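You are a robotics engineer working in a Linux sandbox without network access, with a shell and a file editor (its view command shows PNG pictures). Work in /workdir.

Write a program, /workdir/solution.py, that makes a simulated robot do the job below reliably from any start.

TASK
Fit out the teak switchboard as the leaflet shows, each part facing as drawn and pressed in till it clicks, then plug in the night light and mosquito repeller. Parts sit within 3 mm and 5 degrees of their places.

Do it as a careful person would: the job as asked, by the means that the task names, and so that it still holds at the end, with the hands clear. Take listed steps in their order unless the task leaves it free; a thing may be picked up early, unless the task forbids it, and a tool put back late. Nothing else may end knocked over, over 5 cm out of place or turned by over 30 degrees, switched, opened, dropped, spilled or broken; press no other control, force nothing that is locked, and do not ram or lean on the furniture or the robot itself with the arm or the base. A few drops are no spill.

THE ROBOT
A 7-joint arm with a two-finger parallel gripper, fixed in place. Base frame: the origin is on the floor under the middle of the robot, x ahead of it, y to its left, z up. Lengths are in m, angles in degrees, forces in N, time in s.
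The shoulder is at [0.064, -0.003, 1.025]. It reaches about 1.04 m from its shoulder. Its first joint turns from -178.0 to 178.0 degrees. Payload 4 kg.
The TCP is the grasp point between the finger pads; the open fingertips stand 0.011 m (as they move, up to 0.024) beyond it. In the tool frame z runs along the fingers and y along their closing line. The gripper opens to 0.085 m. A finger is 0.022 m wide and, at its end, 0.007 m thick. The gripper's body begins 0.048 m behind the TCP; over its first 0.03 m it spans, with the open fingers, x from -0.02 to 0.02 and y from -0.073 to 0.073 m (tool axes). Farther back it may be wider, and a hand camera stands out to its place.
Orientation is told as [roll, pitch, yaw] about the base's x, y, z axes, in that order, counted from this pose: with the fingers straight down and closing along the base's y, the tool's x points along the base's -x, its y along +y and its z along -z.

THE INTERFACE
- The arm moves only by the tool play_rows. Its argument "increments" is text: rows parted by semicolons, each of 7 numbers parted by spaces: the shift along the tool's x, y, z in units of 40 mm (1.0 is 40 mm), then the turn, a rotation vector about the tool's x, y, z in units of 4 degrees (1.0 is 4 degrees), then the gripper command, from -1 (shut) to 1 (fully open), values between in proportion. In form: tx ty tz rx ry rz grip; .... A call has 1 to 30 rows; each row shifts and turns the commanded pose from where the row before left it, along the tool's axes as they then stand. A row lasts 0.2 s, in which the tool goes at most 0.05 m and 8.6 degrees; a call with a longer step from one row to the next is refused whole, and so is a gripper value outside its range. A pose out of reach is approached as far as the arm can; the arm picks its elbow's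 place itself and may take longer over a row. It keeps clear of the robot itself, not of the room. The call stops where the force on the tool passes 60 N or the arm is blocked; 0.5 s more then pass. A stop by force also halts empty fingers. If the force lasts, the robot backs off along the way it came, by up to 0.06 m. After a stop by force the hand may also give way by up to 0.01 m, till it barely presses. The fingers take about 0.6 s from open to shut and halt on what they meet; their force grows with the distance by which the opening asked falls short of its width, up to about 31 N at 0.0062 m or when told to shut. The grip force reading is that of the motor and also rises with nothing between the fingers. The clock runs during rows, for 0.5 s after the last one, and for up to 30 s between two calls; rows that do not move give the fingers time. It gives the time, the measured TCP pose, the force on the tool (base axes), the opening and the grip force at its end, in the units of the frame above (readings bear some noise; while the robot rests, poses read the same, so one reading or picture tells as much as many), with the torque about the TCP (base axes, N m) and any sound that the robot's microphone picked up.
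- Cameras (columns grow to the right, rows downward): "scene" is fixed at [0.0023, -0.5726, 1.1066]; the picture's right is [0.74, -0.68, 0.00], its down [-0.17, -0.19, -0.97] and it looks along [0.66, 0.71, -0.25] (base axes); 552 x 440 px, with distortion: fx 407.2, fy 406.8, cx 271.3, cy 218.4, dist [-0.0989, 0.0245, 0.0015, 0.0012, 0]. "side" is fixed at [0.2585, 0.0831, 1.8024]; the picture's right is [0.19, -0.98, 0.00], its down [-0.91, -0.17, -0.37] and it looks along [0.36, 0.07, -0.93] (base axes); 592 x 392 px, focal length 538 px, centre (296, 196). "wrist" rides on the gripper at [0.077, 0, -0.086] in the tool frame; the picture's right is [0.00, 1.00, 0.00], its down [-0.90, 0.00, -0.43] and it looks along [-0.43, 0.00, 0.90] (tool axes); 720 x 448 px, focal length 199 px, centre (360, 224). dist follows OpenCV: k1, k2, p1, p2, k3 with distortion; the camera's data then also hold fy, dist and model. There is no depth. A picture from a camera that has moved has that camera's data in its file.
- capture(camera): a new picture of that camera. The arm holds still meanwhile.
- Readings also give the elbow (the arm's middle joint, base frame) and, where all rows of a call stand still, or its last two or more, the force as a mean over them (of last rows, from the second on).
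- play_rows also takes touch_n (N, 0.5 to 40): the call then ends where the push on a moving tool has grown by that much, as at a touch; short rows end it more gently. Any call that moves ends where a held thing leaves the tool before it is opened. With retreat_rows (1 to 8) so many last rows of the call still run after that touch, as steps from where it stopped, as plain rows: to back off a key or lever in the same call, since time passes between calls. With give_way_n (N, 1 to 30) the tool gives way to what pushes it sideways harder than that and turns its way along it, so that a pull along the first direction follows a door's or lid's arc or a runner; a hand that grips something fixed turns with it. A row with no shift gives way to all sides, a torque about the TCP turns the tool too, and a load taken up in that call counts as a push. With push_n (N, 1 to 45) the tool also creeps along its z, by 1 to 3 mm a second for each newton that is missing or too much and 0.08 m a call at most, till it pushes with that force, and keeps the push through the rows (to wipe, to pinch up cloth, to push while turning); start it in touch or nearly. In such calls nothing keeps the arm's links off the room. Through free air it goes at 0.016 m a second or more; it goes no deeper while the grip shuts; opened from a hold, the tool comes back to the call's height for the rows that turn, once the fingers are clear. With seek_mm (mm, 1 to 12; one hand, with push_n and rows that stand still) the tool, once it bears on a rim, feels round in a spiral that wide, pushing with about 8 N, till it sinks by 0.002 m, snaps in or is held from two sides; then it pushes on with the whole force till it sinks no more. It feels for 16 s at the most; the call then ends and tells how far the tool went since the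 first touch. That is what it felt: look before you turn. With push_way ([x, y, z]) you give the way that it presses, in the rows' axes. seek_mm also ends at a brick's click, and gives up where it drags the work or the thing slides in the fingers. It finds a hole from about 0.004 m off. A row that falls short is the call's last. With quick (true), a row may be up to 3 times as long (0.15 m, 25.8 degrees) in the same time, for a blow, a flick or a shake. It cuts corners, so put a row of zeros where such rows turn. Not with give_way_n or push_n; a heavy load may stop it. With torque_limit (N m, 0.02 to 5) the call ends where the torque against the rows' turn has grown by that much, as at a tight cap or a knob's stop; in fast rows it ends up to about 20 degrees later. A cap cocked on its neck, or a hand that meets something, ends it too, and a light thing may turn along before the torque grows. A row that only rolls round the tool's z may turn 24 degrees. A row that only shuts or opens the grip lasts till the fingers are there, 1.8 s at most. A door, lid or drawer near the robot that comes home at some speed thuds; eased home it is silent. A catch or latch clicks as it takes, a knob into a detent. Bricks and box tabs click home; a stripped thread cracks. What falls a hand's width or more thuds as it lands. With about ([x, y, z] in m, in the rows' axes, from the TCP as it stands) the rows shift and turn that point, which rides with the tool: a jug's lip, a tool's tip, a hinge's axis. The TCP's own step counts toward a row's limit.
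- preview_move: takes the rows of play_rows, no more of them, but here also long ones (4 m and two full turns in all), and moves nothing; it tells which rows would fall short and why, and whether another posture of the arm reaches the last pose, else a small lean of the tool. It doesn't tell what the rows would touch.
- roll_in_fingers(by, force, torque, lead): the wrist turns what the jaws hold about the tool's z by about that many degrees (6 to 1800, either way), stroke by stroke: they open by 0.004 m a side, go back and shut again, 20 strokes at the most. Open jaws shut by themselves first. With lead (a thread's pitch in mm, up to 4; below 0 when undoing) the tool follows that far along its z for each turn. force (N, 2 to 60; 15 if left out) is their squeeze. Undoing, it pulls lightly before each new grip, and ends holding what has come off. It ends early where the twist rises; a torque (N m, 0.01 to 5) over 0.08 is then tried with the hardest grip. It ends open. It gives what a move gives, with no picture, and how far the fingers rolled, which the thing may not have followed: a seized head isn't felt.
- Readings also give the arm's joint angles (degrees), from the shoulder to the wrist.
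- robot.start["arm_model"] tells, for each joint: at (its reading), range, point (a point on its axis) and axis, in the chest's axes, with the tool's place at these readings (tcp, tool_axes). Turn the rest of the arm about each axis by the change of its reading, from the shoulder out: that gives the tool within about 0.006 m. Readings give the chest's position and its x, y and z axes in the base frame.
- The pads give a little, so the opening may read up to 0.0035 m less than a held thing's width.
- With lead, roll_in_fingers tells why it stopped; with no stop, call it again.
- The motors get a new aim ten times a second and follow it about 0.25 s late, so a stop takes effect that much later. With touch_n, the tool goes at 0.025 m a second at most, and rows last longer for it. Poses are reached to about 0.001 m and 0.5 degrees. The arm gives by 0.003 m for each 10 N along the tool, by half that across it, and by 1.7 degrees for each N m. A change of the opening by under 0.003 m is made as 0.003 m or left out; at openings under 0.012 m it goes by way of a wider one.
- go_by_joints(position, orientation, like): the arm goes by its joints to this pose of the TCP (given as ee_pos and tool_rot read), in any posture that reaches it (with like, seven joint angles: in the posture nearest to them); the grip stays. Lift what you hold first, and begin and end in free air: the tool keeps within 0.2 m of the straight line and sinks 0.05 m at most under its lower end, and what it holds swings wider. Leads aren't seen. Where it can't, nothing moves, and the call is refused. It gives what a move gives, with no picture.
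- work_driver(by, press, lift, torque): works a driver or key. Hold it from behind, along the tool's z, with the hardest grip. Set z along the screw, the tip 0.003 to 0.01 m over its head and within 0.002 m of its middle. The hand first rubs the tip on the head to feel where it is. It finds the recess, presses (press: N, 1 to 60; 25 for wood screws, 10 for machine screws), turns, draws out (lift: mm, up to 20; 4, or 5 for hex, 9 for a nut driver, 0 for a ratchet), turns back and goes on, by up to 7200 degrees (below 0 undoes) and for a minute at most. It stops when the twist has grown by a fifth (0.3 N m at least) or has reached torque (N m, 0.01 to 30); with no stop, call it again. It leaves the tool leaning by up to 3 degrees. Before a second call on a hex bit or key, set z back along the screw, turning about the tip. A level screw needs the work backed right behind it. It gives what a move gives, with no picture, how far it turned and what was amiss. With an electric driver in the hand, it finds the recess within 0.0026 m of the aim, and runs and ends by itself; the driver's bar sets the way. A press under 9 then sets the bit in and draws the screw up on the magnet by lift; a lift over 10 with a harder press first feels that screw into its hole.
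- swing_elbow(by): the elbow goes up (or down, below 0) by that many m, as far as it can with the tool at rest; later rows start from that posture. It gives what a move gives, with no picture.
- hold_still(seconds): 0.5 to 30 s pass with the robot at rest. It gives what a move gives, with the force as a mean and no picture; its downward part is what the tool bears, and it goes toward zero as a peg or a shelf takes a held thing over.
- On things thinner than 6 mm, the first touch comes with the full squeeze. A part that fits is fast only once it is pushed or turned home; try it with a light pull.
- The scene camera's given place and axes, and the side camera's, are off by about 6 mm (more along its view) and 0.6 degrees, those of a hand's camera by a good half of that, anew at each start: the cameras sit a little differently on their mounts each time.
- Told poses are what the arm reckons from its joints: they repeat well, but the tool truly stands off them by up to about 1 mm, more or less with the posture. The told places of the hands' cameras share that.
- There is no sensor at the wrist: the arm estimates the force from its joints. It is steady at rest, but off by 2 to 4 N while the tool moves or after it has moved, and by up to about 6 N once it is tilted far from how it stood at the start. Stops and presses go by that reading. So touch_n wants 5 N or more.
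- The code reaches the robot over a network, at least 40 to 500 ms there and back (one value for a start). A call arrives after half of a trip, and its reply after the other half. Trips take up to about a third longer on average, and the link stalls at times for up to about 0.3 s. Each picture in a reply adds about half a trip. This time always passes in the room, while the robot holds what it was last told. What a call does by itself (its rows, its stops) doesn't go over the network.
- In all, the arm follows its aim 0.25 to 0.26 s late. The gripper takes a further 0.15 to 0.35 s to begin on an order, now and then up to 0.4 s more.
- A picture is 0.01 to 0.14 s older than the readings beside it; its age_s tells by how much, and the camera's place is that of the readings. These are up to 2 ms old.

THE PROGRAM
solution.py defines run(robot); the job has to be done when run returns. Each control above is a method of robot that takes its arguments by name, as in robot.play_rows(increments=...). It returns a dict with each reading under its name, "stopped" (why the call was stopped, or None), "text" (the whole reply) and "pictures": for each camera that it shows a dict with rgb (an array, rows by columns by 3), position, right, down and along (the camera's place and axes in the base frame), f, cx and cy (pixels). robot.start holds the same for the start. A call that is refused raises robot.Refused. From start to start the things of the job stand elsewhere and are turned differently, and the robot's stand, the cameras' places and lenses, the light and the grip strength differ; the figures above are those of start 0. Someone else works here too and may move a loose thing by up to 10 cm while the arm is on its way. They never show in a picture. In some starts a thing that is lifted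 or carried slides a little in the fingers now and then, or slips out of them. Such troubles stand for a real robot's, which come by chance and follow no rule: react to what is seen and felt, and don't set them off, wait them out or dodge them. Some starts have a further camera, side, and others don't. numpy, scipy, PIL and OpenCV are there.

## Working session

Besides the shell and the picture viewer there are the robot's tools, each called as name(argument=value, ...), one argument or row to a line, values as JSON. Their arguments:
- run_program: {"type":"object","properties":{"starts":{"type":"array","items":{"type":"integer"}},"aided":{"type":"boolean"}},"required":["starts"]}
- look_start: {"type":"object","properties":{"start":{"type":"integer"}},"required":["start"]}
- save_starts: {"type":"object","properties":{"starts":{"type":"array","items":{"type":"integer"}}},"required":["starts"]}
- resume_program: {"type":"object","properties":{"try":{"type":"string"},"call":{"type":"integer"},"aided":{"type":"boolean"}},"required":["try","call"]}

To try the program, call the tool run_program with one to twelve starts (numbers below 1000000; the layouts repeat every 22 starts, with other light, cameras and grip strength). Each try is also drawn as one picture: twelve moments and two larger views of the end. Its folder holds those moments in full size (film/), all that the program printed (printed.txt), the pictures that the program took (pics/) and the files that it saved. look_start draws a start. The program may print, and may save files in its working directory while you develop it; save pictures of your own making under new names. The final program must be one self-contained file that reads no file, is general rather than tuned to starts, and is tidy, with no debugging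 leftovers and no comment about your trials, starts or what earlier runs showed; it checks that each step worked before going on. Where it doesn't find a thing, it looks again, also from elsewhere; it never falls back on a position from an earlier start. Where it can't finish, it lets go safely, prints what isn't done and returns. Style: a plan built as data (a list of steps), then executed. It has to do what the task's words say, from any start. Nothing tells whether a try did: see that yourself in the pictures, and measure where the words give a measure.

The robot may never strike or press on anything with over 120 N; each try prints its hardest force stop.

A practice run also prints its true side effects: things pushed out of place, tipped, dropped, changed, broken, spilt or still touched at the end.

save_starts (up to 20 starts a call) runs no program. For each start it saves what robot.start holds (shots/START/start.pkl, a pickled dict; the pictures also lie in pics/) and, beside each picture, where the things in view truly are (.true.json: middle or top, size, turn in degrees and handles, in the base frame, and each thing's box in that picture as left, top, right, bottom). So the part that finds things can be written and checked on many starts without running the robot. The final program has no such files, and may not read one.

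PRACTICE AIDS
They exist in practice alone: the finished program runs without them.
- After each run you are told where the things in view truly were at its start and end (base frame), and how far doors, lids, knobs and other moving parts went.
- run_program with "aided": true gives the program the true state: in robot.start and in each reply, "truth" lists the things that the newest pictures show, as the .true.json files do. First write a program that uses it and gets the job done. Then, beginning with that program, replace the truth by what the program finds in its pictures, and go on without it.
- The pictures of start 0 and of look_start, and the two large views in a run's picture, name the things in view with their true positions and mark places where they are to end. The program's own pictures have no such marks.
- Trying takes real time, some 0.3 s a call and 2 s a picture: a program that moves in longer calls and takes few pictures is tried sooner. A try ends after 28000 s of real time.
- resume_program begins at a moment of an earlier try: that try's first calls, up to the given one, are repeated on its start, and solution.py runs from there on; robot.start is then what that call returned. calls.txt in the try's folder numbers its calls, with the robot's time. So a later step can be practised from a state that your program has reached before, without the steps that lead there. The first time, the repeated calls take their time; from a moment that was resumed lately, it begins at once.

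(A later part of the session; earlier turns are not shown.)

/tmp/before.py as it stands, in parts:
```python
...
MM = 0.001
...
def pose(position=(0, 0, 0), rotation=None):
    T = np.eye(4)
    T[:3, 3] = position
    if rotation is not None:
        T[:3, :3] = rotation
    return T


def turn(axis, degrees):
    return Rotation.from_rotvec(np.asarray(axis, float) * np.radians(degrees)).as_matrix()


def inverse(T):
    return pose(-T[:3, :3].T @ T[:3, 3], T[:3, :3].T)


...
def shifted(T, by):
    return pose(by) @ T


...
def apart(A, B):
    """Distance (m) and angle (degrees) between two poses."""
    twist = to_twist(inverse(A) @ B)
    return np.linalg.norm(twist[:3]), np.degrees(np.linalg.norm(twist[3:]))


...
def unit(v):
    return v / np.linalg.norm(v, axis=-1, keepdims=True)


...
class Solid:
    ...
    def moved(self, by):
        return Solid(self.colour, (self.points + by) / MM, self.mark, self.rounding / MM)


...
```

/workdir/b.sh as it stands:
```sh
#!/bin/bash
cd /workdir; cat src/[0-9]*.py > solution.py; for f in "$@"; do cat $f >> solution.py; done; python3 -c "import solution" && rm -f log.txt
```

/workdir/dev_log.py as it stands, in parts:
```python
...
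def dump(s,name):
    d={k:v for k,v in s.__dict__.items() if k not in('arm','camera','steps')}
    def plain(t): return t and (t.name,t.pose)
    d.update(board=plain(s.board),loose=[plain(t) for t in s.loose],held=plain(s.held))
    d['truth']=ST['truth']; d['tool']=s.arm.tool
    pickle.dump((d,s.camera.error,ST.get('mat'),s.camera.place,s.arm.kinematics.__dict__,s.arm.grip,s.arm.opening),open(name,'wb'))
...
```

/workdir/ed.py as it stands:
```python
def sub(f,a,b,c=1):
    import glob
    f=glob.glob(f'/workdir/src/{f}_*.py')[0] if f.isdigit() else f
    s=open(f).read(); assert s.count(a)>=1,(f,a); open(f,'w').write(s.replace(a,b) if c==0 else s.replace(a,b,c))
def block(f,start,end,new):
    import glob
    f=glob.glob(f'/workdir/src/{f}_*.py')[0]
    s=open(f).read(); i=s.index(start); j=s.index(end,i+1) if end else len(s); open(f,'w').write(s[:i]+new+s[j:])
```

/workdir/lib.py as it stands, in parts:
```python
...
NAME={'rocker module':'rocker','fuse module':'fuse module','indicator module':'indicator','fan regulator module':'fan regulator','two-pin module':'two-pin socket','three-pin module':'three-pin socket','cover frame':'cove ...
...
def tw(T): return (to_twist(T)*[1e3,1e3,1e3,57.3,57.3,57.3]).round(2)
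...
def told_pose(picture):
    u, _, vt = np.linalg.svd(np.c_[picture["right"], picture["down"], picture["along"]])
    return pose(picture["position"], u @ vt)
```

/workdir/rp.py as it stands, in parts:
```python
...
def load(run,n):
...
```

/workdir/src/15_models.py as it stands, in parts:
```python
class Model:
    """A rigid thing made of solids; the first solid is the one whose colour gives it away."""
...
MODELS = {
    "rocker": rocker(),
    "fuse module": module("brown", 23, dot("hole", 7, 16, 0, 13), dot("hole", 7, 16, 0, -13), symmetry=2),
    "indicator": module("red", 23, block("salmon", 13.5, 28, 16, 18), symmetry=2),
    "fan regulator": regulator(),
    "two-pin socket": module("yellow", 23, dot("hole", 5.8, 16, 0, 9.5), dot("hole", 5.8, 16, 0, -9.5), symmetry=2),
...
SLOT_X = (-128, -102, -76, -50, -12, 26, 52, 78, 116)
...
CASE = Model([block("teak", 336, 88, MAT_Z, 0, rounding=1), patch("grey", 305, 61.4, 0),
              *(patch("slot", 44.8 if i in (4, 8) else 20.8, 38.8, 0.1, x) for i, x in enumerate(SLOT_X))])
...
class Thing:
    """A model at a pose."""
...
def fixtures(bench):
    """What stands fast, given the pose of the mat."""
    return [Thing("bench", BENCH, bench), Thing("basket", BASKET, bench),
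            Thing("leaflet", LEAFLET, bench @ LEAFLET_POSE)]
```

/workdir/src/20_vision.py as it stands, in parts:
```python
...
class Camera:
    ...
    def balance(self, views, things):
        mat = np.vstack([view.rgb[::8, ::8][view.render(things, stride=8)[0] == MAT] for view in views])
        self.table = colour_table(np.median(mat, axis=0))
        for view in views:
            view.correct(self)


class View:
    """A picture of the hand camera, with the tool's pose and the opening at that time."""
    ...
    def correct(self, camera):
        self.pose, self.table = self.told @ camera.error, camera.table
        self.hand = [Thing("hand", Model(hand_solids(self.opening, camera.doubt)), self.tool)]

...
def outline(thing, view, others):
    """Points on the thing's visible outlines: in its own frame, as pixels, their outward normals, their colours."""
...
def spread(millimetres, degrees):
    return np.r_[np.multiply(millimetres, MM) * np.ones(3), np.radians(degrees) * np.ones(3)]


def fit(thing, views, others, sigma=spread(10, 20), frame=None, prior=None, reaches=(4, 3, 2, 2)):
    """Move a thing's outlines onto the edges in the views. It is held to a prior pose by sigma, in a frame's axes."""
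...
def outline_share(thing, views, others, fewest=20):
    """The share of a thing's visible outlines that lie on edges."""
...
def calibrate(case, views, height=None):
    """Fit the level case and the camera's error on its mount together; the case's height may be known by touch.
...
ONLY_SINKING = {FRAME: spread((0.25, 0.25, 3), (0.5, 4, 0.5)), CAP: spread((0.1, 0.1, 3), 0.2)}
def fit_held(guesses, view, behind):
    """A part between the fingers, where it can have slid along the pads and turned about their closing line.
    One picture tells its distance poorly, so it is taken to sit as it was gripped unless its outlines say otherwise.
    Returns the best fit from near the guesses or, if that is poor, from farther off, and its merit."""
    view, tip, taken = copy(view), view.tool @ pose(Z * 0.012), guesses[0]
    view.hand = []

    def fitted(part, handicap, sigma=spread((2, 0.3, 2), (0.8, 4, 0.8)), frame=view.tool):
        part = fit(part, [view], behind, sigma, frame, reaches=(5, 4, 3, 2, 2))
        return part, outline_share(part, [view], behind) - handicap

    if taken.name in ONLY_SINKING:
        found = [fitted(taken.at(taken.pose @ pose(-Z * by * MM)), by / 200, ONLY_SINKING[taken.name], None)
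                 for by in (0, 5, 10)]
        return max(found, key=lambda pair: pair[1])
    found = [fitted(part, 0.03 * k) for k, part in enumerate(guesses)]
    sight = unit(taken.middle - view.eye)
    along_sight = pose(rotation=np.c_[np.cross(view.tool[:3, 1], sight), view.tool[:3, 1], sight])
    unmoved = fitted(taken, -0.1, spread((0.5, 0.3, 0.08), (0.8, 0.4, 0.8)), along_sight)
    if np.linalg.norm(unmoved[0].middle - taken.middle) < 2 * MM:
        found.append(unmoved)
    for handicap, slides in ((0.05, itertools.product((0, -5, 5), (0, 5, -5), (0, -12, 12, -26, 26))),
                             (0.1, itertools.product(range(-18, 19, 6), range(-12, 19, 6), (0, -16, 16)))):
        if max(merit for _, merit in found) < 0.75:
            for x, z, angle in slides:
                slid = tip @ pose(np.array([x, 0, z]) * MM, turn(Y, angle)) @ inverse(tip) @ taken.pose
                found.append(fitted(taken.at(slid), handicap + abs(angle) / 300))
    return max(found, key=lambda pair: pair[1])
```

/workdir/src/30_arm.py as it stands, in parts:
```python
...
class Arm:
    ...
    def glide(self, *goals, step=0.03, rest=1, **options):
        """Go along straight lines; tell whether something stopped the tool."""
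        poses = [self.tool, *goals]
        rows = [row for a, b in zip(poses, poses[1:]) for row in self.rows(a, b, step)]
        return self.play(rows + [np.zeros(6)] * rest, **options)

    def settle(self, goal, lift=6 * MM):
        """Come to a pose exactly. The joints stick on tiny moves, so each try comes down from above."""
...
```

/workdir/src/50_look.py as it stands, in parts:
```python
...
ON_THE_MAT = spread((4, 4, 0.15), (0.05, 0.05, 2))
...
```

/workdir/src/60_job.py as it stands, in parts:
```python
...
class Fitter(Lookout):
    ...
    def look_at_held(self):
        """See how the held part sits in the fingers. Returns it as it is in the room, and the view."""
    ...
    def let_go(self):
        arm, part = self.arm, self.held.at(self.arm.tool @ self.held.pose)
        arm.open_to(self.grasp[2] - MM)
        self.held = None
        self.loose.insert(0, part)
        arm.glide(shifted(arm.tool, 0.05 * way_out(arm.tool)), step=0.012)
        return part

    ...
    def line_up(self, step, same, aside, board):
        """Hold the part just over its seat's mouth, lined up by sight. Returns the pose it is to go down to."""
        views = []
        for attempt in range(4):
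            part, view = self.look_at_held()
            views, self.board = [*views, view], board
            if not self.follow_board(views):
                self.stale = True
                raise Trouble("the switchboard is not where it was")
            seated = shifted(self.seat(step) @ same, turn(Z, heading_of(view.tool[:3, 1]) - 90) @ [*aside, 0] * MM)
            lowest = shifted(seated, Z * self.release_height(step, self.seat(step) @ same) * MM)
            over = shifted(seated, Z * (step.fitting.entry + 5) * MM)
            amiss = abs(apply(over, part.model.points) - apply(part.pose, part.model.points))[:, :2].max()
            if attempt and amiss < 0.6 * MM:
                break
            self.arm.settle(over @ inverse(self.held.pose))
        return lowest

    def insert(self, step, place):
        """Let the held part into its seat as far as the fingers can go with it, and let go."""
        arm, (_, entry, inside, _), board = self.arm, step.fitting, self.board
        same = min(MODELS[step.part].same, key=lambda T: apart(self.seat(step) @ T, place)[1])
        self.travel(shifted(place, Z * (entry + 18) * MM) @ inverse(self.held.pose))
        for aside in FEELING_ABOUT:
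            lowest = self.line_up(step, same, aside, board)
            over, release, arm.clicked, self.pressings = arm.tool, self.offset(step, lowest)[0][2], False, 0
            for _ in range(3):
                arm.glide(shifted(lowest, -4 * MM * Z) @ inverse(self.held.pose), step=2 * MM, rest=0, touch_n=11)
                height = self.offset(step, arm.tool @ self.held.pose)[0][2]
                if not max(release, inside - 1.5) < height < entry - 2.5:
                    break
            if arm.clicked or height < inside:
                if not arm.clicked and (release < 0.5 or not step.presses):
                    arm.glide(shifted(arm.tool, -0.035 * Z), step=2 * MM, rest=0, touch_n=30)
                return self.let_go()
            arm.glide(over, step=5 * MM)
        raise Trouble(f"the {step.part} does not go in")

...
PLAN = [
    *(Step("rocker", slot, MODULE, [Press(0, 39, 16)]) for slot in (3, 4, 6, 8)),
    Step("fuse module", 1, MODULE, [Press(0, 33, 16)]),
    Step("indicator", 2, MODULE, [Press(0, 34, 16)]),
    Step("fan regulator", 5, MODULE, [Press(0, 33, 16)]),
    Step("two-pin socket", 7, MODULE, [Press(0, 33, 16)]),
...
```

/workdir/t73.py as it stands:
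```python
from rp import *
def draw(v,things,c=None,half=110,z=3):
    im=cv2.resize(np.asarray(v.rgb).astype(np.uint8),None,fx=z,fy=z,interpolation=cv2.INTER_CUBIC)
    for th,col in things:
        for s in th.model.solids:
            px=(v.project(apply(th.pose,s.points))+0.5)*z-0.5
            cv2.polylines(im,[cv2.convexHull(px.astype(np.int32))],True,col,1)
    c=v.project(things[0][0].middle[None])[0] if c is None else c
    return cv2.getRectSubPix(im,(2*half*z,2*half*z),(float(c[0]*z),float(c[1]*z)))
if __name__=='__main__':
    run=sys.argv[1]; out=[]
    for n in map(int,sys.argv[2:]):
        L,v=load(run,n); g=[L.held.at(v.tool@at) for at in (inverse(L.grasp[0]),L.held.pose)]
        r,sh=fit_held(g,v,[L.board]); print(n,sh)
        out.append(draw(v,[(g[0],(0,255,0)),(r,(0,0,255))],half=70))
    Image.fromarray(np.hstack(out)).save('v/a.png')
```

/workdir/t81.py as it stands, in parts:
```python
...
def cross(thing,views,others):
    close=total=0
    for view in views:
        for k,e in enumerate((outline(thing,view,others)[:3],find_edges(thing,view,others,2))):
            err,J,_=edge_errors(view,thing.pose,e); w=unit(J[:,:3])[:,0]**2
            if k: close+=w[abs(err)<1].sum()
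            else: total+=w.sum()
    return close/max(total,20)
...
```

```bash
cd /workdir && cat > t84.py <<'EOF'
from rp import *
from t73 import draw
np.set_printoptions(precision=2)
run='runs/036_start5002'
fs=sorted(glob.glob(run+'/pics/*_wrist.png'),key=lambda f:int(os.path.basename(f).split('_')[0]))
cam=copy(CAM0)
def view(f,opening=0.085):
    p=json.load(open(f[:-3]+'json')); p['rgb']=np.array(Image.open(f).convert('RGB'))
    return View(cam,p,told_pose(p)@inverse(cam.place),opening)
V=[view(f) for f in fs[2:20]]
B=pose([0.585,0.359,0.791],turn(Z,-45)); case=Thing('board',CASE,B)
cam.balance(V,[case,*fixtures(B)])
case,cam.error,sh=calibrate(case,V); print(sh,tw(cam.error),case.pose[:3,3]); cam.doubt=1.2
for v in V: v.correct(cam)
sol=list(CASE.solids)
for st in PLAN[:12]: sol+=[s.moved(np.array([SLOT_X[st.slot-1] if st.slot else 0,0,st.fitting.level])*MM) for s in MODELS[st.part].solids]
board=Thing('board',Model(sol),case.pose)
m=MODELS['night light']
v=view(run+'/pics/680_wrist.png',0.04)
at=pose([0.622,0.322,0.845],turn(Z,135))@pose(-m.middle)
hold=inverse(v.tool)@at; out=[]
pickle.dump((cam.error,board.pose,hold),open('/tmp/t84.pkl','wb'))
for n in (669,672,676,680):
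    v=view(run+f'/pics/{n}_wrist.png',0.04); g=Thing('night light',m,v.tool@hold)
    b=fit(board,[v],fixtures(B),ON_THE_MAT,reaches=(5,3,2,2))
    for dx,dz in itertools.product((0,-.7,.7),(0,-.7,.7)):
        g2=g.at(v.tool@pose([dx*MM,0,dz*MM])@hold)
        r,s=fit_held([g2,g2],v,[b]); print(n,dx,dz,round(s,2),(r.middle-g.middle)*1e3,round(apart(r.pose,g.pose)[1],1),len(outline(r,v,[b])[0]))
    out.append(draw(v,[(g,(255,0,0)),(r,(0,0,255))],half=60))
Image.fromarray(np.hstack(out)).save('/tmp/g.png')
EOF
export OMP_NUM_THREADS=1 OPENBLAS_NUM_THREADS=1; python3 t84.py
```

```text
0.8890166762507188 [-0.98  2.4   4.39  0.22 -0.2   0.28] [0.58 0.36 0.79]
669 0 0 0.77 [-0.94  0.96 -0.34] 0.6 91
669 0 -0.7 0.81 [-0.84  1.28  0.22] 0.9 92
669 0 0.7 0.81 [-0.84  0.86 -0.86] 0.6 91
669 -0.7 0 0.79 [-0.88  0.9  -0.71] 0.5 92
669 -0.7 -0.7 0.79 [-0.98  1.01 -0.2 ] 0.6 91
669 -0.7 0.7 0.77 [-0.79  0.82 -1.25] 0.4 91
669 0.7 0 0.79 [-1.03  0.98  0.05] 0.6 91
669 0.7 -0.7 0.82 [-0.88  1.35  0.61] 1.0 92
669 0.7 0.7 0.71 [-0.85  0.89 -0.88] 0.5 91
672 0 0 0.72 [-0.92  0.94 -0.31] 0.6 95
672 0 -0.7 0.71 [-0.22  0.66 -8.38] 11.0 110
672 0 0.7 0.71 [-0.24  0.64 -8.24] 11.0 110
672 -0.7 0 0.71 [-0.21  0.65 -8.44] 11.0 111
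672 -0.7 -0.7 0.72 [-1.06  0.95 -0.18] 0.8 96
672 -0.7 0.7 0.72 [-0.21  0.65 -8.43] 11.0 111
672 0.7 0 0.7 [-0.21  0.65 -8.4 ] 11.0 111
672 0.7 -0.7 0.73 [-1.01  1.25  0.62] 0.9 94
672 0.7 0.7 0.71 [-0.21  0.65 -8.4 ] 11.0 111
676 0 0 0.83 [-0.8   1.19 -0.35] 0.9 98
676 0 -0.7 0.76 [-1.15  1.04  0.2 ] 0.6 94
676 0 0.7 0.82 [-1.05  0.79 -0.9 ] 0.4 95
676 -0.7 0 0.86 [-1.07  0.82 -0.74] 0.4 95
676 -0.7 -0.7 0.77 [-0.98  1.12 -0.21] 0.7 97
676 -0.7 0.7 0.79 [-0.77  0.98 -1.3 ] 0.7 96
676 0.7 0 0.71 [-1.05  0.8  -0.99] 0.4 95
676 0.7 -0.7 0.79 [-1.06  1.28  0.6 ] 0.9 94
676 0.7 0.7 0.72 [-0.98  0.85 -1.06] 0.4 94
680 0 0 0.74 [-1.02  0.79 -0.31] 0.7 95
680 0 -0.7 0.7 [-0.32  0.57 -8.11] 10.6 111
680 0 0.7 0.75 [-0.51  0.94 -0.81] 1.0 97
680 -0.7 0 0.78 [-0.61  1.01 -0.7 ] 0.9 97
680 -0.7 -0.7 0.7 [-0.32  0.58 -8.1 ] 10.5 111
680 -0.7 0.7 0.69 [-0.6   0.84 -1.25] 0.7 97
680 0.7 0 0.73 [-1.58  2.09 -0.9 ] 4.7 109
680 0.7 -0.7 0.69 [-0.29  0.56 -8.23] 10.6 111
680 0.7 0.7 0.69 [-1.55  1.96 -1.44] 5.0 109
```

View /tmp/g.png

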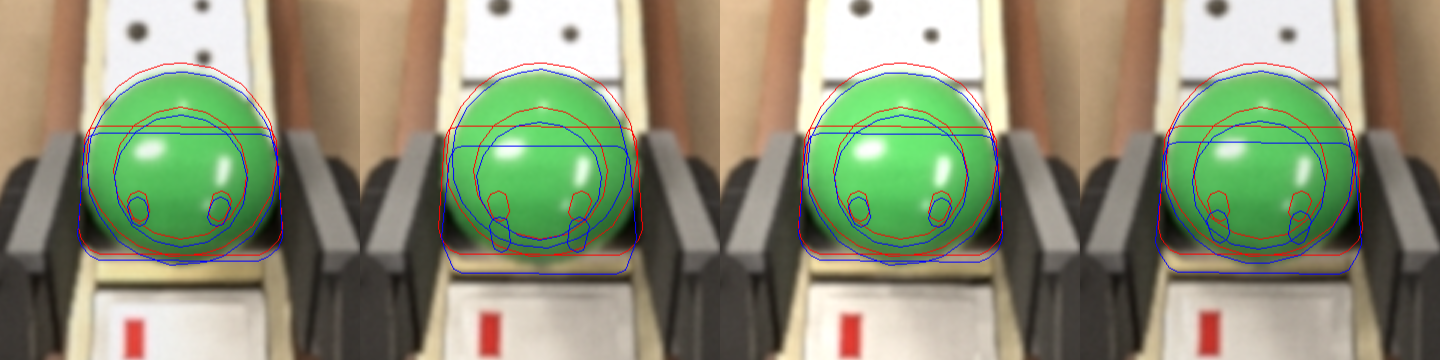

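```bash
cd /workdir && cat > t85.py <<'EOF'
"all held looks in which the wide search runs: candidates and truth"
from rp import *
from multiprocessing import Pool
def cands(guesses, view, behind):
    view, tip, taken = copy(view), view.tool @ pose(Z * 0.012), guesses[0]
    view.hand = []
    def fitted(part, kind, ang=0, sigma=spread((2, 0.3, 2), (0.8, 4, 0.8)), frame=view.tool):
        part = fit(part, [view], behind, sigma, frame, reaches=(5, 4, 3, 2, 2))
        return dict(pose=part.pose,mid=part.middle,share=outline_share(part, [view], behind),kind=kind,ang=ang)
    found = [fitted(part, k) for k, part in enumerate(guesses)]
    sight = unit(taken.middle - view.eye)
    along_sight = pose(rotation=np.c_[np.cross(view.tool[:3, 1], sight), view.tool[:3, 1], sight])
    unmoved = fitted(taken, 2, 0, spread((0.5, 0.3, 0.08), (0.8, 0.4, 0.8)), along_sight)
    if np.linalg.norm(unmoved['mid'] - taken.middle) < 2 * MM: found.append(unmoved)
    H={0:0,1:.03,2:-.1,3:.05,4:.1}
    for kind, slides in ((3, itertools.product((0, -5, 5), (0, 5, -5), (0, -12, 12, -26, 26))),
                             (4, itertools.product(range(-18, 19, 6), range(-12, 19, 6), (0, -16, 16)))):
        for f in found: f['merit']=f['share']-H[f['kind']]-abs(f['ang'])/300
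        if max(f['merit'] for f in found) < 0.75:
            for x, z, angle in slides:
                slid = tip @ pose(np.array([x, 0, z]) * MM, turn(Y, angle)) @ inverse(tip) @ taken.pose
                found.append(fitted(taken.at(slid), kind, angle))
    for f in found: f['merit']=f['share']-H[f['kind']]-abs(f['ang'])/300
    return found
def one(run):
    R=[]
    if not os.path.exists(f'runs/{run}/log.txt'): return R
    for l in open(f'runs/{run}/log.txt'):
        if 'held d' not in l: continue
        n=int(l[:4]); sh=float(l.split(' sh ')[1].split()[0])
        d=np.array(l.split('held d')[1].split(']')[0].strip(' [').split(),float)
        if sh>0.85 and np.linalg.norm(d)<2.5: continue
        try: L,v=load(run,n)
        except Exception as e: continue
        if not L.held or L.arm.opening<L.grasp[1]-0.009 or L.held.name in ONLY_SINKING: continue
        g=[L.held.at(v.tool@at) for at in (inverse(L.grasp[0]),L.held.pose)]
        c=[t for t in L.truth if NAME.get(t['name'])==L.held.name]
        t=c and min(c,key=lambda t:np.linalg.norm(t['centre']-g[1].middle))
        R.append(dict(run=run,n=n,name=L.held.name,tool=v.tool,eye=v.eye,g=[x.pose for x in g],gm=[x.middle for x in g],t=t,c=cands(g,v,[L.board])))
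    return R
if __name__=='__main__':
    runs=[os.path.basename(r) for r in sorted(glob.glob('runs/0[23]*')) if '022'<=os.path.basename(r)[:3]<='035']
    with Pool(2) as p: R=sum(p.map(one,runs,1),[])
    pickle.dump(R,open('/tmp/t85.pkl','wb')); print(len(runs),len(R))
EOF
export OMP_NUM_THREADS=1 OPENBLAS_NUM_THREADS=1; time timeout 570 python3 t85.py
```

```text
77 570
real	4m43.849s
user	7m30.269s
sys	0m2.467s
```

```bash
cd /workdir && cat > t86.py <<'EOF'
from lib import *
np.set_printoptions(precision=1)
R=pickle.load(open('/tmp/t85.pkl','rb'))
wide=[r for r in R if len(r['c'])>3]; print(len(R),len(wide))
for r in R:
    b=max(r['c'],key=lambda c:c['merit']); near=max((c for c in r['c'] if c['kind']<3),key=lambda c:c['merit'])
    rot=apart(b['pose'],r['g'][0])[1]
    if b['kind']>=3 or rot>5:
        T=r['tool'][:3,:3]; s=unit(r['gm'][0]-r['eye']); d=b['mid']-r['gm'][0]
        first=np.allclose(*r['g'],atol=1.5e-3)
        tr=r['t'] and f"true {(r['t']['centre']-r['gm'][0])@T*1e3} err {np.linalg.norm(r['t']['centre']-b['mid'])*1e3:.1f}/{np.linalg.norm(r['t']['centre']-near['mid'])*1e3:.1f}"
        print(r['run'][:3],r['run'][9:],r['n'],r['name'][:7],'k',b['kind'],f"m {b['merit']:.2f} near {near['merit']:.2f} d {d@T*1e3} rot {rot:.0f} across {np.linalg.norm(d-s*(d@s))*1e3:.1f} prev {np.linalg.norm(b['mid']-r['gm'][1])*1e3:.1f}",tr or '')
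EOF
python3 t86.py
```

```text
570 59
022 38 651 night l k 0 m 0.90 near 0.90 d [-2.8  0.3  1.1] rot 7 across 1.5 prev 2.9 true [-1.4 -0.4 -0.8] err 2.5/2.5
022 38 654 night l k 0 m 0.91 near 0.91 d [-2.5  0.3  0.7] rot 7 across 1.5 prev 0.6 true [-1.8  0.  -0.4] err 1.3/1.3
022 47 314 indicat k 3 m 0.91 near 0.52 d [1.3 0.1 6. ] rot 4 across 4.2 prev 4.5 true [4.4 0.5 3.8] err 3.8/6.0
022 52 362 indicat k 0 m 0.84 near 0.84 d [-2.1 -0.1  3.4] rot 6 across 0.3 prev 4.0 true [-0.8 -0.   0.4] err 3.2/3.2
024 114 58 rocker k 0 m 0.85 near 0.85 d [-0.5 -0.2  0.2] rot 7 across 0.3 prev 0.6 true [ 0.6  0.  -0.9] err 1.6/1.6
025 132 95 rocker k 4 m 0.82 near 0.68 d [-11.5   0.   12.1] rot 17 across 2.7 prev 16.7 true [-10.3   0.8  11.1] err 1.7/4.6
025 132 99 rocker k 1 m 0.90 near 0.90 d [-10.9   0.1  11.3] rot 17 across 2.6 prev 5.1 true [-10.7   0.4  10.9] err 0.6/0.6
025 132 103 rocker k 1 m 0.93 near 0.93 d [-10.9   0.   11.3] rot 17 across 2.6 prev 0.1 true [-11.    0.6  11.6] err 0.6/0.6
025 132 107 rocker k 1 m 0.91 near 0.91 d [-10.8   0.   11.2] rot 17 across 2.6 prev 0.1 true [-10.4   0.   11.3] err 0.5/0.5
025 132 263 rocker k 3 m 0.85 near 0.51 d [ 2.4 -0.1  5.7] rot 3 across 5.2 prev 6.1 true [3.5 0.5 5.1] err 1.3/6.0
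025 132 267 rocker k 1 m 0.91 near 0.91 d [ 4.1 -0.1  7.7] rot 5 across 7.8 prev 2.8 true [4.6 0.4 6.7] err 1.3/1.3
025 132 270 rocker k 1 m 0.89 near 0.89 d [ 4.  -0.1  7.8] rot 5 across 7.8 prev 0.5 true [4.4 0.5 6.5] err 1.5/1.5
025 132 274 rocker k 1 m 0.89 near 0.89 d [ 4.  -0.   7.9] rot 5 across 7.8 prev 0.3 true [4.6 0.5 6.3] err 1.8/1.8
025 132 367 indicat k 0 m 0.71 near 0.71 d [-2.7 -0.1  5.9] rot 10 across 1.8 prev 6.5 true [-0.  -0.8  2.9] err 4.1/4.1
025 132 508 three-p k 0 m 0.85 near 0.85 d [-1.5 -0.1  4. ] rot 8 across 1.6 prev 4.3 true [-1.3  0.1  2.2] err 1.8/1.8
025 137 145 rocker k 0 m 0.90 near 0.90 d [-2.5 -0.1  3.1] rot 6 across 0.4 prev 4.0 true [-2.3 -0.4  1.7] err 1.4/1.4
025 137 149 rocker k 0 m 0.90 near 0.90 d [-2.7 -0.2  3. ] rot 6 across 0.5 prev 0.2 true [-2.6 -0.5  2.2] err 0.9/0.9
025 137 153 rocker k 0 m 0.94 near 0.94 d [-2.8 -0.1  3.2] rot 6 across 0.4 prev 0.2 true [-2.7  0.1  2.7] err 0.6/0.6
025 137 155 rocker k 0 m 0.94 near 0.94 d [-2.8 -0.1  3.3] rot 6 across 0.5 prev 0.1 true [-2.4 -0.4  2.2] err 1.2/1.2
025 137 158 rocker k 0 m 0.94 near 0.94 d [-2.9 -0.1  3.3] rot 6 across 0.5 prev 0.1 true [-2.7  0.1  2.6] err 0.8/0.8
025 137 160 rocker k 0 m 0.93 near 0.93 d [-2.8 -0.1  3.2] rot 6 across 0.5 prev 0.2 true [-2.4 -0.5  2. ] err 1.3/1.3
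025 137 163 rocker k 0 m 0.93 near 0.93 d [-2.9 -0.1  3.3] rot 6 across 0.5 prev 0.2 true [-2.4  0.2  1.7] err 1.7/1.7
025 137 167 rocker k 0 m 0.93 near 0.93 d [-2.8 -0.1  3.1] rot 6 across 0.5 prev 0.2 true [-2.5  0.   2.1] err 1.1/1.1
027 160 141 rocker k 3 m 0.88 near 0.57 d [ 2.7 -0.1  4.5] rot 2 across 4.7 prev 5.2 true [ 3.9 -0.9  3. ] err 2.1/8.0
027 160 467 three-p k 0 m 0.91 near 0.91 d [-2.9  0.   4.7] rot 7 across 1.0 prev 5.6 true [-1.2 -0.4  1.3] err 3.9/3.9
027 161 77 rocker k 3 m 0.91 near 0.57 d [ 2.  -0.1  4.6] rot 0 across 4.3 prev 5.0 true [3.1 0.4 3.3] err 1.7/7.1
027 161 314 indicat k 0 m 0.88 near 0.88 d [-3.5  0.8  3. ] rot 7 across 1.1 prev 4.7 true [ 0.4 -0.2 -0.7] err 5.5/5.5
027 172 170 rocker k 3 m 0.85 near 0.51 d [ 2.  -0.1  4.3] rot 1 across 4.1 prev 4.8 true [ 2.8 -0.2  2.5] err 2.0/3.2
027 172 213 rocker k 3 m 0.93 near 0.43 d [-0.  -0.2 16. ] rot 12 across 10.1 prev 16.0 true [ 0.1  0.  15.2] err 0.8/15.7
028 200 186 rocker k 3 m 0.75 near 0.73 d [-0.7  0.   3. ] rot 4 across 1.2 prev 3.1 
028 200 237 rocker k 0 m 0.84 near 0.84 d [-2.9  0.   4.6] rot 6 across 0.3 prev 5.4 
028 200 297 fuse mo k 4 m 0.73 near 0.43 d [-12.4   0.3  20.7] rot 23 across 2.1 prev 24.1 
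028 202 135 rocker k 0 m 0.80 near 0.80 d [-0.1  0.5 -0.3] rot 7 across 0.6 prev 0.6 
028 203 135 rocker k 0 m 0.82 near 0.82 d [-0.9 -0.1  0.4] rot 6 across 0.5 prev 1.0 
028 203 670 fuse ca k 1 m 0.84 near 0.84 d [-1.8 -0.5  3.9] rot 15 across 1.0 prev 2.9 
028 207 70 rocker k 0 m 0.88 near 0.88 d [-4.7  0.1  4.8] rot 7 across 1.0 prev 0.9 
028 207 75 rocker k 0 m 0.85 near 0.85 d [-4.6  0.1  4.8] rot 7 across 0.9 prev 0.7 
029 209 104 rocker k 0 m 0.95 near 0.95 d [-5. -0.  3.] rot 8 across 2.4 prev 5.4 
029 209 108 rocker k 0 m 0.94 near 0.94 d [-4.9  0.   2.8] rot 8 across 2.4 prev 0.2 
029 209 110 rocker k 0 m 0.95 near 0.95 d [-5.  -0.   2.9] rot 8 across 2.4 prev 0.2 
029 210 555 fuse ca k 3 m 0.81 near 0.52 d [-2.8 -0.2 10.2] rot 22 across 4.4 prev 10.5 
029 210 630 night l k 0 m 0.85 near 0.85 d [-1.9 -0.1  5.3] rot 7 across 1.8 prev 5.6 
029 212 321 indicat k 0 m 0.82 near 0.82 d [-0.6 -0.   3.1] rot 6 across 1.3 prev 3.2 
029 212 630 mosquit k 4 m 0.82 near 0.43 d [ 2.9 -0.4 18. ] rot 14 across 13.1 prev 18.2 
029 213 788 mosquit k 4 m 0.76 near 0.52 d [-17.7   0.   10.7] rot 15 across 8.1 prev 20.7 
029 213 792 mosquit k 4 m 0.74 near 0.55 d [-17.6  -0.   10.4] rot 15 across 8.2 prev 18.8 
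029 213 796 mosquit k 4 m 0.69 near 0.60 d [-17.7   0.   10.5] rot 15 across 8.3 prev 25.8 
029 213 799 mosquit k 4 m 0.76 near 0.49 d [-16.1   0.1  10.9] rot 21 across 6.7 prev 19.5 
029 213 803 mosquit k 4 m 0.69 near 0.60 d [-17.5   0.   10.2] rot 15 across 8.3 prev 23.6 
029 213 807 mosquit k 4 m 0.74 near 0.49 d [-15.9   0.1  10.8] rot 22 across 6.6 prev 18.8 
029 213 811 mosquit k 4 m 0.71 near 0.54 d [-16.   -0.   11.2] rot 23 across 6.5 prev 23.6 
029 213 813 mosquit k 4 m 0.65 near 0.55 d [-18.2   0.   10.8] rot 14 across 8.5 prev 32.0 
029 213 819 mosquit k 4 m 0.71 near 0.47 d [-16.1   0.1  10.9] rot 22 across 6.7 prev 19.6 
029 213 823 mosquit k 4 m 0.75 near 0.53 d [-15.9   0.1  11.2] rot 24 across 6.4 prev 23.8 
029 213 827 mosquit k 4 m 0.77 near 0.50 d [-16.1   0.1  10.9] rot 21 across 6.7 prev 19.6 
029 213 831 mosquit k 4 m 0.66 near 0.50 d [-17.3   0.    9.9] rot 15 across 8.2 prev 18.5 
029 213 835 mosquit k 4 m 0.74 near 0.54 d [-15.8   0.1  10.8] rot 22 across 6.5 prev 17.2 
029 213 839 mosquit k 4 m 0.71 near 0.64 d [-17.3   0.   10. ] rot 14 across 8.2 prev 18.4 
029 213 841 mosquit k 4 m 0.70 near 0.62 d [-17.2   0.   10. ] rot 15 across 8.2 prev 15.0 
029 213 845 mosquit k 4 m 0.69 near 0.58 d [-17.3   0.1  10.1] rot 14 across 8.2 prev 13.9 
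029 213 850 mosquit k 4 m 0.75 near 0.59 d [-16.1   0.1  10.7] rot 21 across 6.8 prev 19.0 
029 213 853 mosquit k 4 m 0.74 near 0.55 d [-15.8   0.1  11. ] rot 23 across 6.4 prev 20.3 
029 213 857 mosquit k 4 m 0.76 near 0.47 d [-16.    0.1  10.9] rot 22 across 6.6 prev 19.0 
029 213 859 mosquit k 4 m 0.74 near 0.58 d [-16.2   0.2  11.2] rot 23 across 6.7 prev 20.2 
029 213 867 mosquit k 4 m 0.71 near 0.56 d [-16.5   0.1  11.1] rot 21 across 7.0 prev 12.1 
029 213 869 mosquit k 4 m 0.73 near 0.58 d [-15.9   0.2  10.8] rot 23 across 6.6 prev 12.5 
029 213 873 mosquit k 4 m 0.72 near 0.56 d [-16.2   0.2  10.8] rot 22 across 6.8 prev 15.0 
029 213 875 mosquit k 4 m 0.72 near 0.52 d [-16.2   0.2  10.9] rot 22 across 6.8 prev 16.0 
029 213 882 mosquit k 4 m 0.76 near 0.59 d [-18.5   0.   10.9] rot 14 across 8.6 prev 18.9 
029 213 886 mosquit k 4 m 0.75 near 0.51 d [-16.3   0.1  11. ] rot 22 across 6.8 prev 19.5 
029 213 893 mosquit k 4 m 0.78 near 0.55 d [-16.4   0.1  11.4] rot 15 across 6.6 prev 25.4 
029 214 94 rocker k 3 m 0.89 near 0.60 d [ 2.5 -0.3  4.8] rot 3 across 4.9 prev 5.4 
029 214 127 rocker k 0 m 0.76 near 0.76 d [ 2.3 -0.8 -1.5] rot 11 across 1.0 prev 2.9 
029 215 65 rocker k 0 m 0.77 near 0.77 d [-0.6 -0.1 -0. ] rot 8 across 0.6 prev 0.7 
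030 213 407 two-pin k 3 m 0.90 near 0.67 d [3.1 0.  4.3] rot 1 across 4.9 prev 5.3 
030 213 669 mosquit k 4 m 0.72 near 0.53 d [-13.8   0.1   7.6] rot 14 across 6.7 prev 15.7 
030 213 673 mosquit k 1 m 0.80 near 0.80 d [-13.4   0.    7.3] rot 14 across 6.5 prev 0.5 
030 213 677 mosquit k 1 m 0.79 near 0.79 d [-13.5   0.1   7.5] rot 14 across 6.6 prev 0.2 
030 213 681 mosquit k 1 m 0.82 near 0.82 d [-13.6   0.    7.5] rot 14 across 6.6 prev 0.1 
030 213 686 mosquit k 1 m 0.79 near 0.79 d [-13.4   0.1   7.3] rot 14 across 6.5 prev 0.3 
030 213 688 mosquit k 1 m 0.81 near 0.81 d [-13.5   0.1   7.4] rot 14 across 6.6 prev 0.2 
030 213 691 mosquit k 1 m 0.76 near 0.76 d [-13.3   0.1   7.2] rot 14 across 6.5 prev 0.3 
030 213 694 mosquit k 1 m 0.81 near 0.81 d [-13.6   0.1   7.5] rot 14 across 6.6 prev 0.5 
030 213 696 mosquit k 1 m 0.78 near 0.78 d [-13.5   0.1   7.4] rot 14 across 6.6 prev 0.1 
030 214 189 rocker k 3 m 0.69 near 0.69 d [-0.7 -0.1  0.5] rot 6 across 0.2 prev 0.8 
030 216 198 rocker k 0 m 0.90 near 0.90 d [-2.9  0.   4.3] rot 7 across 0.1 prev 5.2 
030 216 202 rocker k 0 m 0.89 near 0.89 d [-2.4  0.   3.7] rot 6 across 0.1 prev 0.8 
030 216 206 rocker k 0 m 0.92 near 0.92 d [-2.3  0.   3.7] rot 5 across 0.2 prev 0.2 
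030 216 319 rocker k 3 m 0.64 near 0.53 d [ 4.5 -1.2  4.1] rot 32 across 6.2 prev 6.2 
030 216 435 rocker k 3 m 0.80 near 0.75 d [-4.6  0.1  3.7] rot 7 across 1.5 prev 5.9 
030 216 437 rocker k 0 m 0.91 near 0.91 d [-5.1  0.   4.4] rot 7 across 1.4 prev 0.9 
030 216 439 rocker k 0 m 0.88 near 0.88 d [-5.   0.   4.4] rot 7 across 1.4 prev 0.0 
030 218 207 rocker k 0 m 0.77 near 0.77 d [-1.1 -0.1  0.8] rot 6 across 0.5 prev 1.4 
030 220 459 indicat k 3 m 0.89 near 0.69 d [ 2.9 -0.   5.3] rot 3 across 5.3 prev 6.0 
032 216 55 rocker k 3 m 0.66 near 0.63 d [-2.3 -0.   3.5] rot 5 across 0.7 prev 4.2 
032 216 689 night l k 3 m 0.75 near 0.66 d [-1.6  0.1  5.5] rot 1 across 2.3 prev 5.7 
033 222 343 indicat k 0 m 0.81 near 0.81 d [-1.5  0.   0.4] rot 9 across 0.8 prev 1.5 
033 223 111 rocker k 3 m 0.80 near 0.41 d [0.7 0.1 7.7] rot 3 across 4.7 prev 7.7 
033 224 71 rocker k 0 m 0.79 near 0.79 d [-0.8 -0.1  0.3] rot 8 across 0.5 prev 0.9 
033 226 316 indicat k 0 m 0.96 near 0.96 d [-0.8 -0.   4.3] rot 8 across 1.8 prev 4.4 
033 242 287 rocker k 3 m 0.90 near 0.63 d [-0.3 -0.   6.1] rot 1 across 3.1 prev 6.1 
033 242 318 fuse mo k 0 m 0.94 near 0.94 d [-1.7 -0.5  4.2] rot 8 across 1.0 prev 4.6 
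033 242 510 three-p k 0 m 0.96 near 0.96 d [-2.7 -0.   5.5] rot 9 across 1.7 prev 6.1 
033 242 694 night l k 3 m 0.86 near 0.60 d [-0.6 -0.1  7.1] rot 1 across 3.9 prev 7.2 
034 230 838 night l k 3 m 0.78 near 0.68 d [-0.8  0.1  5.3] rot 1 across 2.7 prev 5.4 
034 235 639 mosquit k 3 m 0.85 near 0.53 d [-1.5 -0.1 11.9] rot 9 across 6.5 prev 12.0 
034 235 665 mosquit k 3 m 0.87 near 0.62 d [ 2.3 -0.   3.8] rot 0 across 4.0 prev 4.4 
034 236 63 rocker k 3 m 0.74 near 0.70 d [ 2.4  0.3 -2.8] rot 9 across 0.5 prev 3.7 
034 236 590 fuse ca k 3 m 0.79 near 0.64 d [-3.4 -0.  10.6] rot 11 across 4.0 prev 11.1 
035 237 425 two-pin k 3 m 0.86 near 0.66 d [2.2 0.2 4.4] rot 1 across 4.3 prev 4.9 
035 239 436 three-p k 0 m 0.99 near 0.99 d [-5.1 -0.1  6.5] rot 6 across 0.3 prev 8.3 
035 239 702 mosquit k 3 m 0.76 near 0.50 d [1.5 0.1 6.9] rot 1 across 5.1 prev 7.1 
```

```bash
cd /workdir && python3 - <<'EOF'
from ed import *
sub('20','''    for handicap, slides in ((0.05, itertools.product((0, -5, 5), (0, 5, -5), (0, -12, 12, -26, 26))),
                             (0.1, itertools.product(range(-18, 19, 6), range(-12, 19, 6), (0, -16, 16)))):''',
'''    for handicap, slides in ((0.08, itertools.product((0, -5, 5), (0, 5, -5), (0, -12, 12, -26, 26))),
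                             (0.11, itertools.product(range(-18, 19, 6), range(-12, 19, 6), (0, -16, 16)))):''')
sub('20','handicap + abs(angle) / 300','handicap + abs(angle) / 170')
sub('60','''        for attempt in range(4):
            part, view = self.look_at_held()''','''        for attempt in range(7):
            part, view = self.look_at_held()''')
sub('60','''            self.arm.settle(over @ inverse(self.held.pose))
        return lowest''','''            self.arm.settle(over @ inverse(self.held.pose))
            if attempt > 2 and amiss < 2 * MM:
                break
        return lowest''')
sub('60','''            if arm.clicked or height < inside:
                if not arm.clicked and (release < 0.5 or not step.presses):
                    arm.glide(shifted(arm.tool, -0.035 * Z), step=2 * MM, rest=0, touch_n=30)
                return self.let_go()
''','''            if height < inside and not arm.clicked and (release < 0.5 or not step.presses):
                arm.glide(shifted(arm.tool, -0.035 * Z), step=2 * MM, rest=0, touch_n=30)
            if arm.clicked or height < inside and step.presses:
                return self.let_go()
''')
sub('60','''        """Let the held part into its seat as far as the fingers can go with it, and let go."""''',
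'''        """Let the held part into its seat as far as the fingers can go with it, and let go.
        A part that cannot be pressed afterwards is kept hold of until it has clicked."""''')
EOF
export OMP_NUM_THREADS=1 OPENBLAS_NUM_THREADS=1; python3 t84.py | awk '{print $1,$4,$(NF-1)}' | tr '\n' ';'; echo
python3 - <<'EOF'
from lib import *
np.set_printoptions(precision=1)
R=pickle.load(open('/tmp/t85.pkl','rb'))
H={0:0,1:.03,2:-.1,3:.08,4:.11}
for r in R:
    b=max(r['c'],key=lambda c:c['merit']); n=max(r['c'],key=lambda c:c['share']-H[c['kind']]-abs(c['ang'])/170)
    if np.linalg.norm(b['mid']-n['mid'])>1e-3 or apart(b['pose'],n['pose'])[1]>2:
        T=r['tool'][:3,:3]
        print(r['run'],r['n'],r['name'],b['kind'],(b['mid']-r['gm'][0])@T*1e3,round(apart(b['pose'],r['g'][0])[1]),'->',n['kind'],(n['mid']-r['gm'][0])@T*1e3,round(apart(n['pose'],r['g'][0])[1]),r['t'] and (r['t']['centre']-r['gm'][0])@T*1e3)
EOF
for f in runs/0{28,29,30,33,34,35}*/log.txt; do awk '/inspect night/{p=1} /FITTED night/{print l; p=0} p&&/let go/{l=$NF}' $f; done | sort | uniq -c
```

```text
0.8890166762507188 4.39 0.36;669 0.77 0.6;669 0.81 0.9;669 0.81 0.6;669 0.79 0.5;669 0.79 0.6;669 0.77 0.4;669 0.79 0.6;669 0.82 1.0;669 0.71 0.5;672 0.72 0.6;672 0.68 1.0;672 0.71 0.6;672 0.71 0.7;672 0.72 0.8;672 0.7 0.6;672 0.7 1.1;672 0.73 0.9;672 0.67 4.4;676 0.83 0.9;676 0.76 0.6;676 0.82 0.4;676 0.86 0.4;676 0.77 0.7;676 0.79 0.7;676 0.71 0.4;676 0.79 0.9;676 0.72 0.4;680 0.74 0.7;680 0.66 3.1;680 0.75 1.0;680 0.78 0.9;680 0.65 0.9;680 0.69 0.7;680 0.7 4.7;680 0.68 1.2;680 0.66 5.0;
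028_start200 186 rocker 3 [-0.7  0.   3. ] 4 -> 2 [ 0.3 -0.3  0.2] 1 []
028_start200 297 fuse module 4 [-12.4   0.3  20.7] 23 -> 4 [-9.9  0.3 24.2] 6 []
029_start213 831 mosquito repeller 4 [-17.3   0.    9.9] 15 -> 4 [-16.7   0.1  10.8] 6 []
029_start213 867 mosquito repeller 4 [-16.5   0.1  11.1] 21 -> 4 [-19.1  -0.1   9.6] 8 []
030_start214 189 rocker 3 [-0.7 -0.1  0.5] 6 -> 0 [ 1.2 -0.7 -1.4] 8 []
032_start216 55 rocker 3 [-2.3 -0.   3.5] 5 -> 2 [ 0.1 -0.3  0.1] 1 []
     46 True
```

```bash
cd /workdir && python3 - <<'EOF'
from ed import *
sub('20','''    for handicap, slides in ((0.08, itertools.product((0, -5, 5), (0, 5, -5), (0, -12, 12, -26, 26))),
                             (0.11, itertools.product(range(-18, 19, 6), range(-12, 19, 6), (0, -16, 16)))):''',
'''    for handicap, slides in ((0.09, itertools.product((0, -5, 5), (0, 5, -5), (0, -12, 12, -26, 26))),
                             (0.11, itertools.product(range(-18, 19, 6), range(-12, 19, 6), (0, -16, 16)))):''')
sub('20','handicap + abs(angle) / 170','handicap + abs(angle) / 260')
EOF
export OMP_NUM_THREADS=1 OPENBLAS_NUM_THREADS=1; python3 t84.py | awk '{print $1,$4,$(NF-1)}' | tr '\n' ';'; echo
python3 - <<'EOF'
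from lib import *
np.set_printoptions(precision=1)
R=pickle.load(open('/tmp/t85.pkl','rb'))
H={0:0,1:.03,2:-.1,3:.09,4:.11}
for r in R:
    b=max(r['c'],key=lambda c:c['merit']); n=max(r['c'],key=lambda c:c['share']-H[c['kind']]-abs(c['ang'])/260)
    if np.linalg.norm(b['mid']-n['mid'])>1e-3 or apart(b['pose'],n['pose'])[1]>2:
        T=r['tool'][:3,:3]
        print(r['run'],r['n'],r['name'],b['kind'],(b['mid']-r['gm'][0])@T*1e3,round(apart(b['pose'],r['g'][0])[1]),'->',n['kind'],(n['mid']-r['gm'][0])@T*1e3,round(apart(n['pose'],r['g'][0])[1]),r['t'] and (r['t']['centre']-r['gm'][0])@T*1e3)
EOF
```

```text
0.8890166762507188 4.39 0.36;669 0.77 0.6;669 0.81 0.9;669 0.81 0.6;669 0.79 0.5;669 0.79 0.6;669 0.77 0.4;669 0.79 0.6;669 0.82 1.0;669 0.71 0.5;672 0.72 0.6;672 0.68 1.0;672 0.71 0.6;672 0.71 0.7;672 0.72 0.8;672 0.7 0.6;672 0.7 1.1;672 0.73 0.9;672 0.67 11.0;676 0.83 0.9;676 0.76 0.6;676 0.82 0.4;676 0.86 0.4;676 0.77 0.7;676 0.79 0.7;676 0.71 0.4;676 0.79 0.9;676 0.72 0.4;680 0.74 0.7;680 0.66 3.1;680 0.75 1.0;680 0.78 0.9;680 0.65 0.9;680 0.69 0.7;680 0.69 4.7;680 0.68 1.2;680 0.65 5.0;
028_start200 186 rocker 3 [-0.7  0.   3. ] 4 -> 2 [ 0.3 -0.3  0.2] 1 []
030_start214 189 rocker 3 [-0.7 -0.1  0.5] 6 -> 0 [ 1.2 -0.7 -1.4] 8 []
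032_start216 55 rocker 3 [-2.3 -0.   3.5] 5 -> 2 [ 0.1 -0.3  0.1] 1 []
034_start236 63 rocker 3 [ 2.4  0.3 -2.8] 9 -> 0 [ 1.7 -0.5 -2.1] 8 []
```

```bash
cd /workdir && ./b.sh && awk 'length>120' solution.py | wc -l && wc -l solution.py && python3 -m pyflakes solution.py 2>&1 | head; cp solution.py bak/solution_041.py; cp -r src bak/src_1720
```

```text
0
1849 solution.py
python3.13: No module named pyflakes
```

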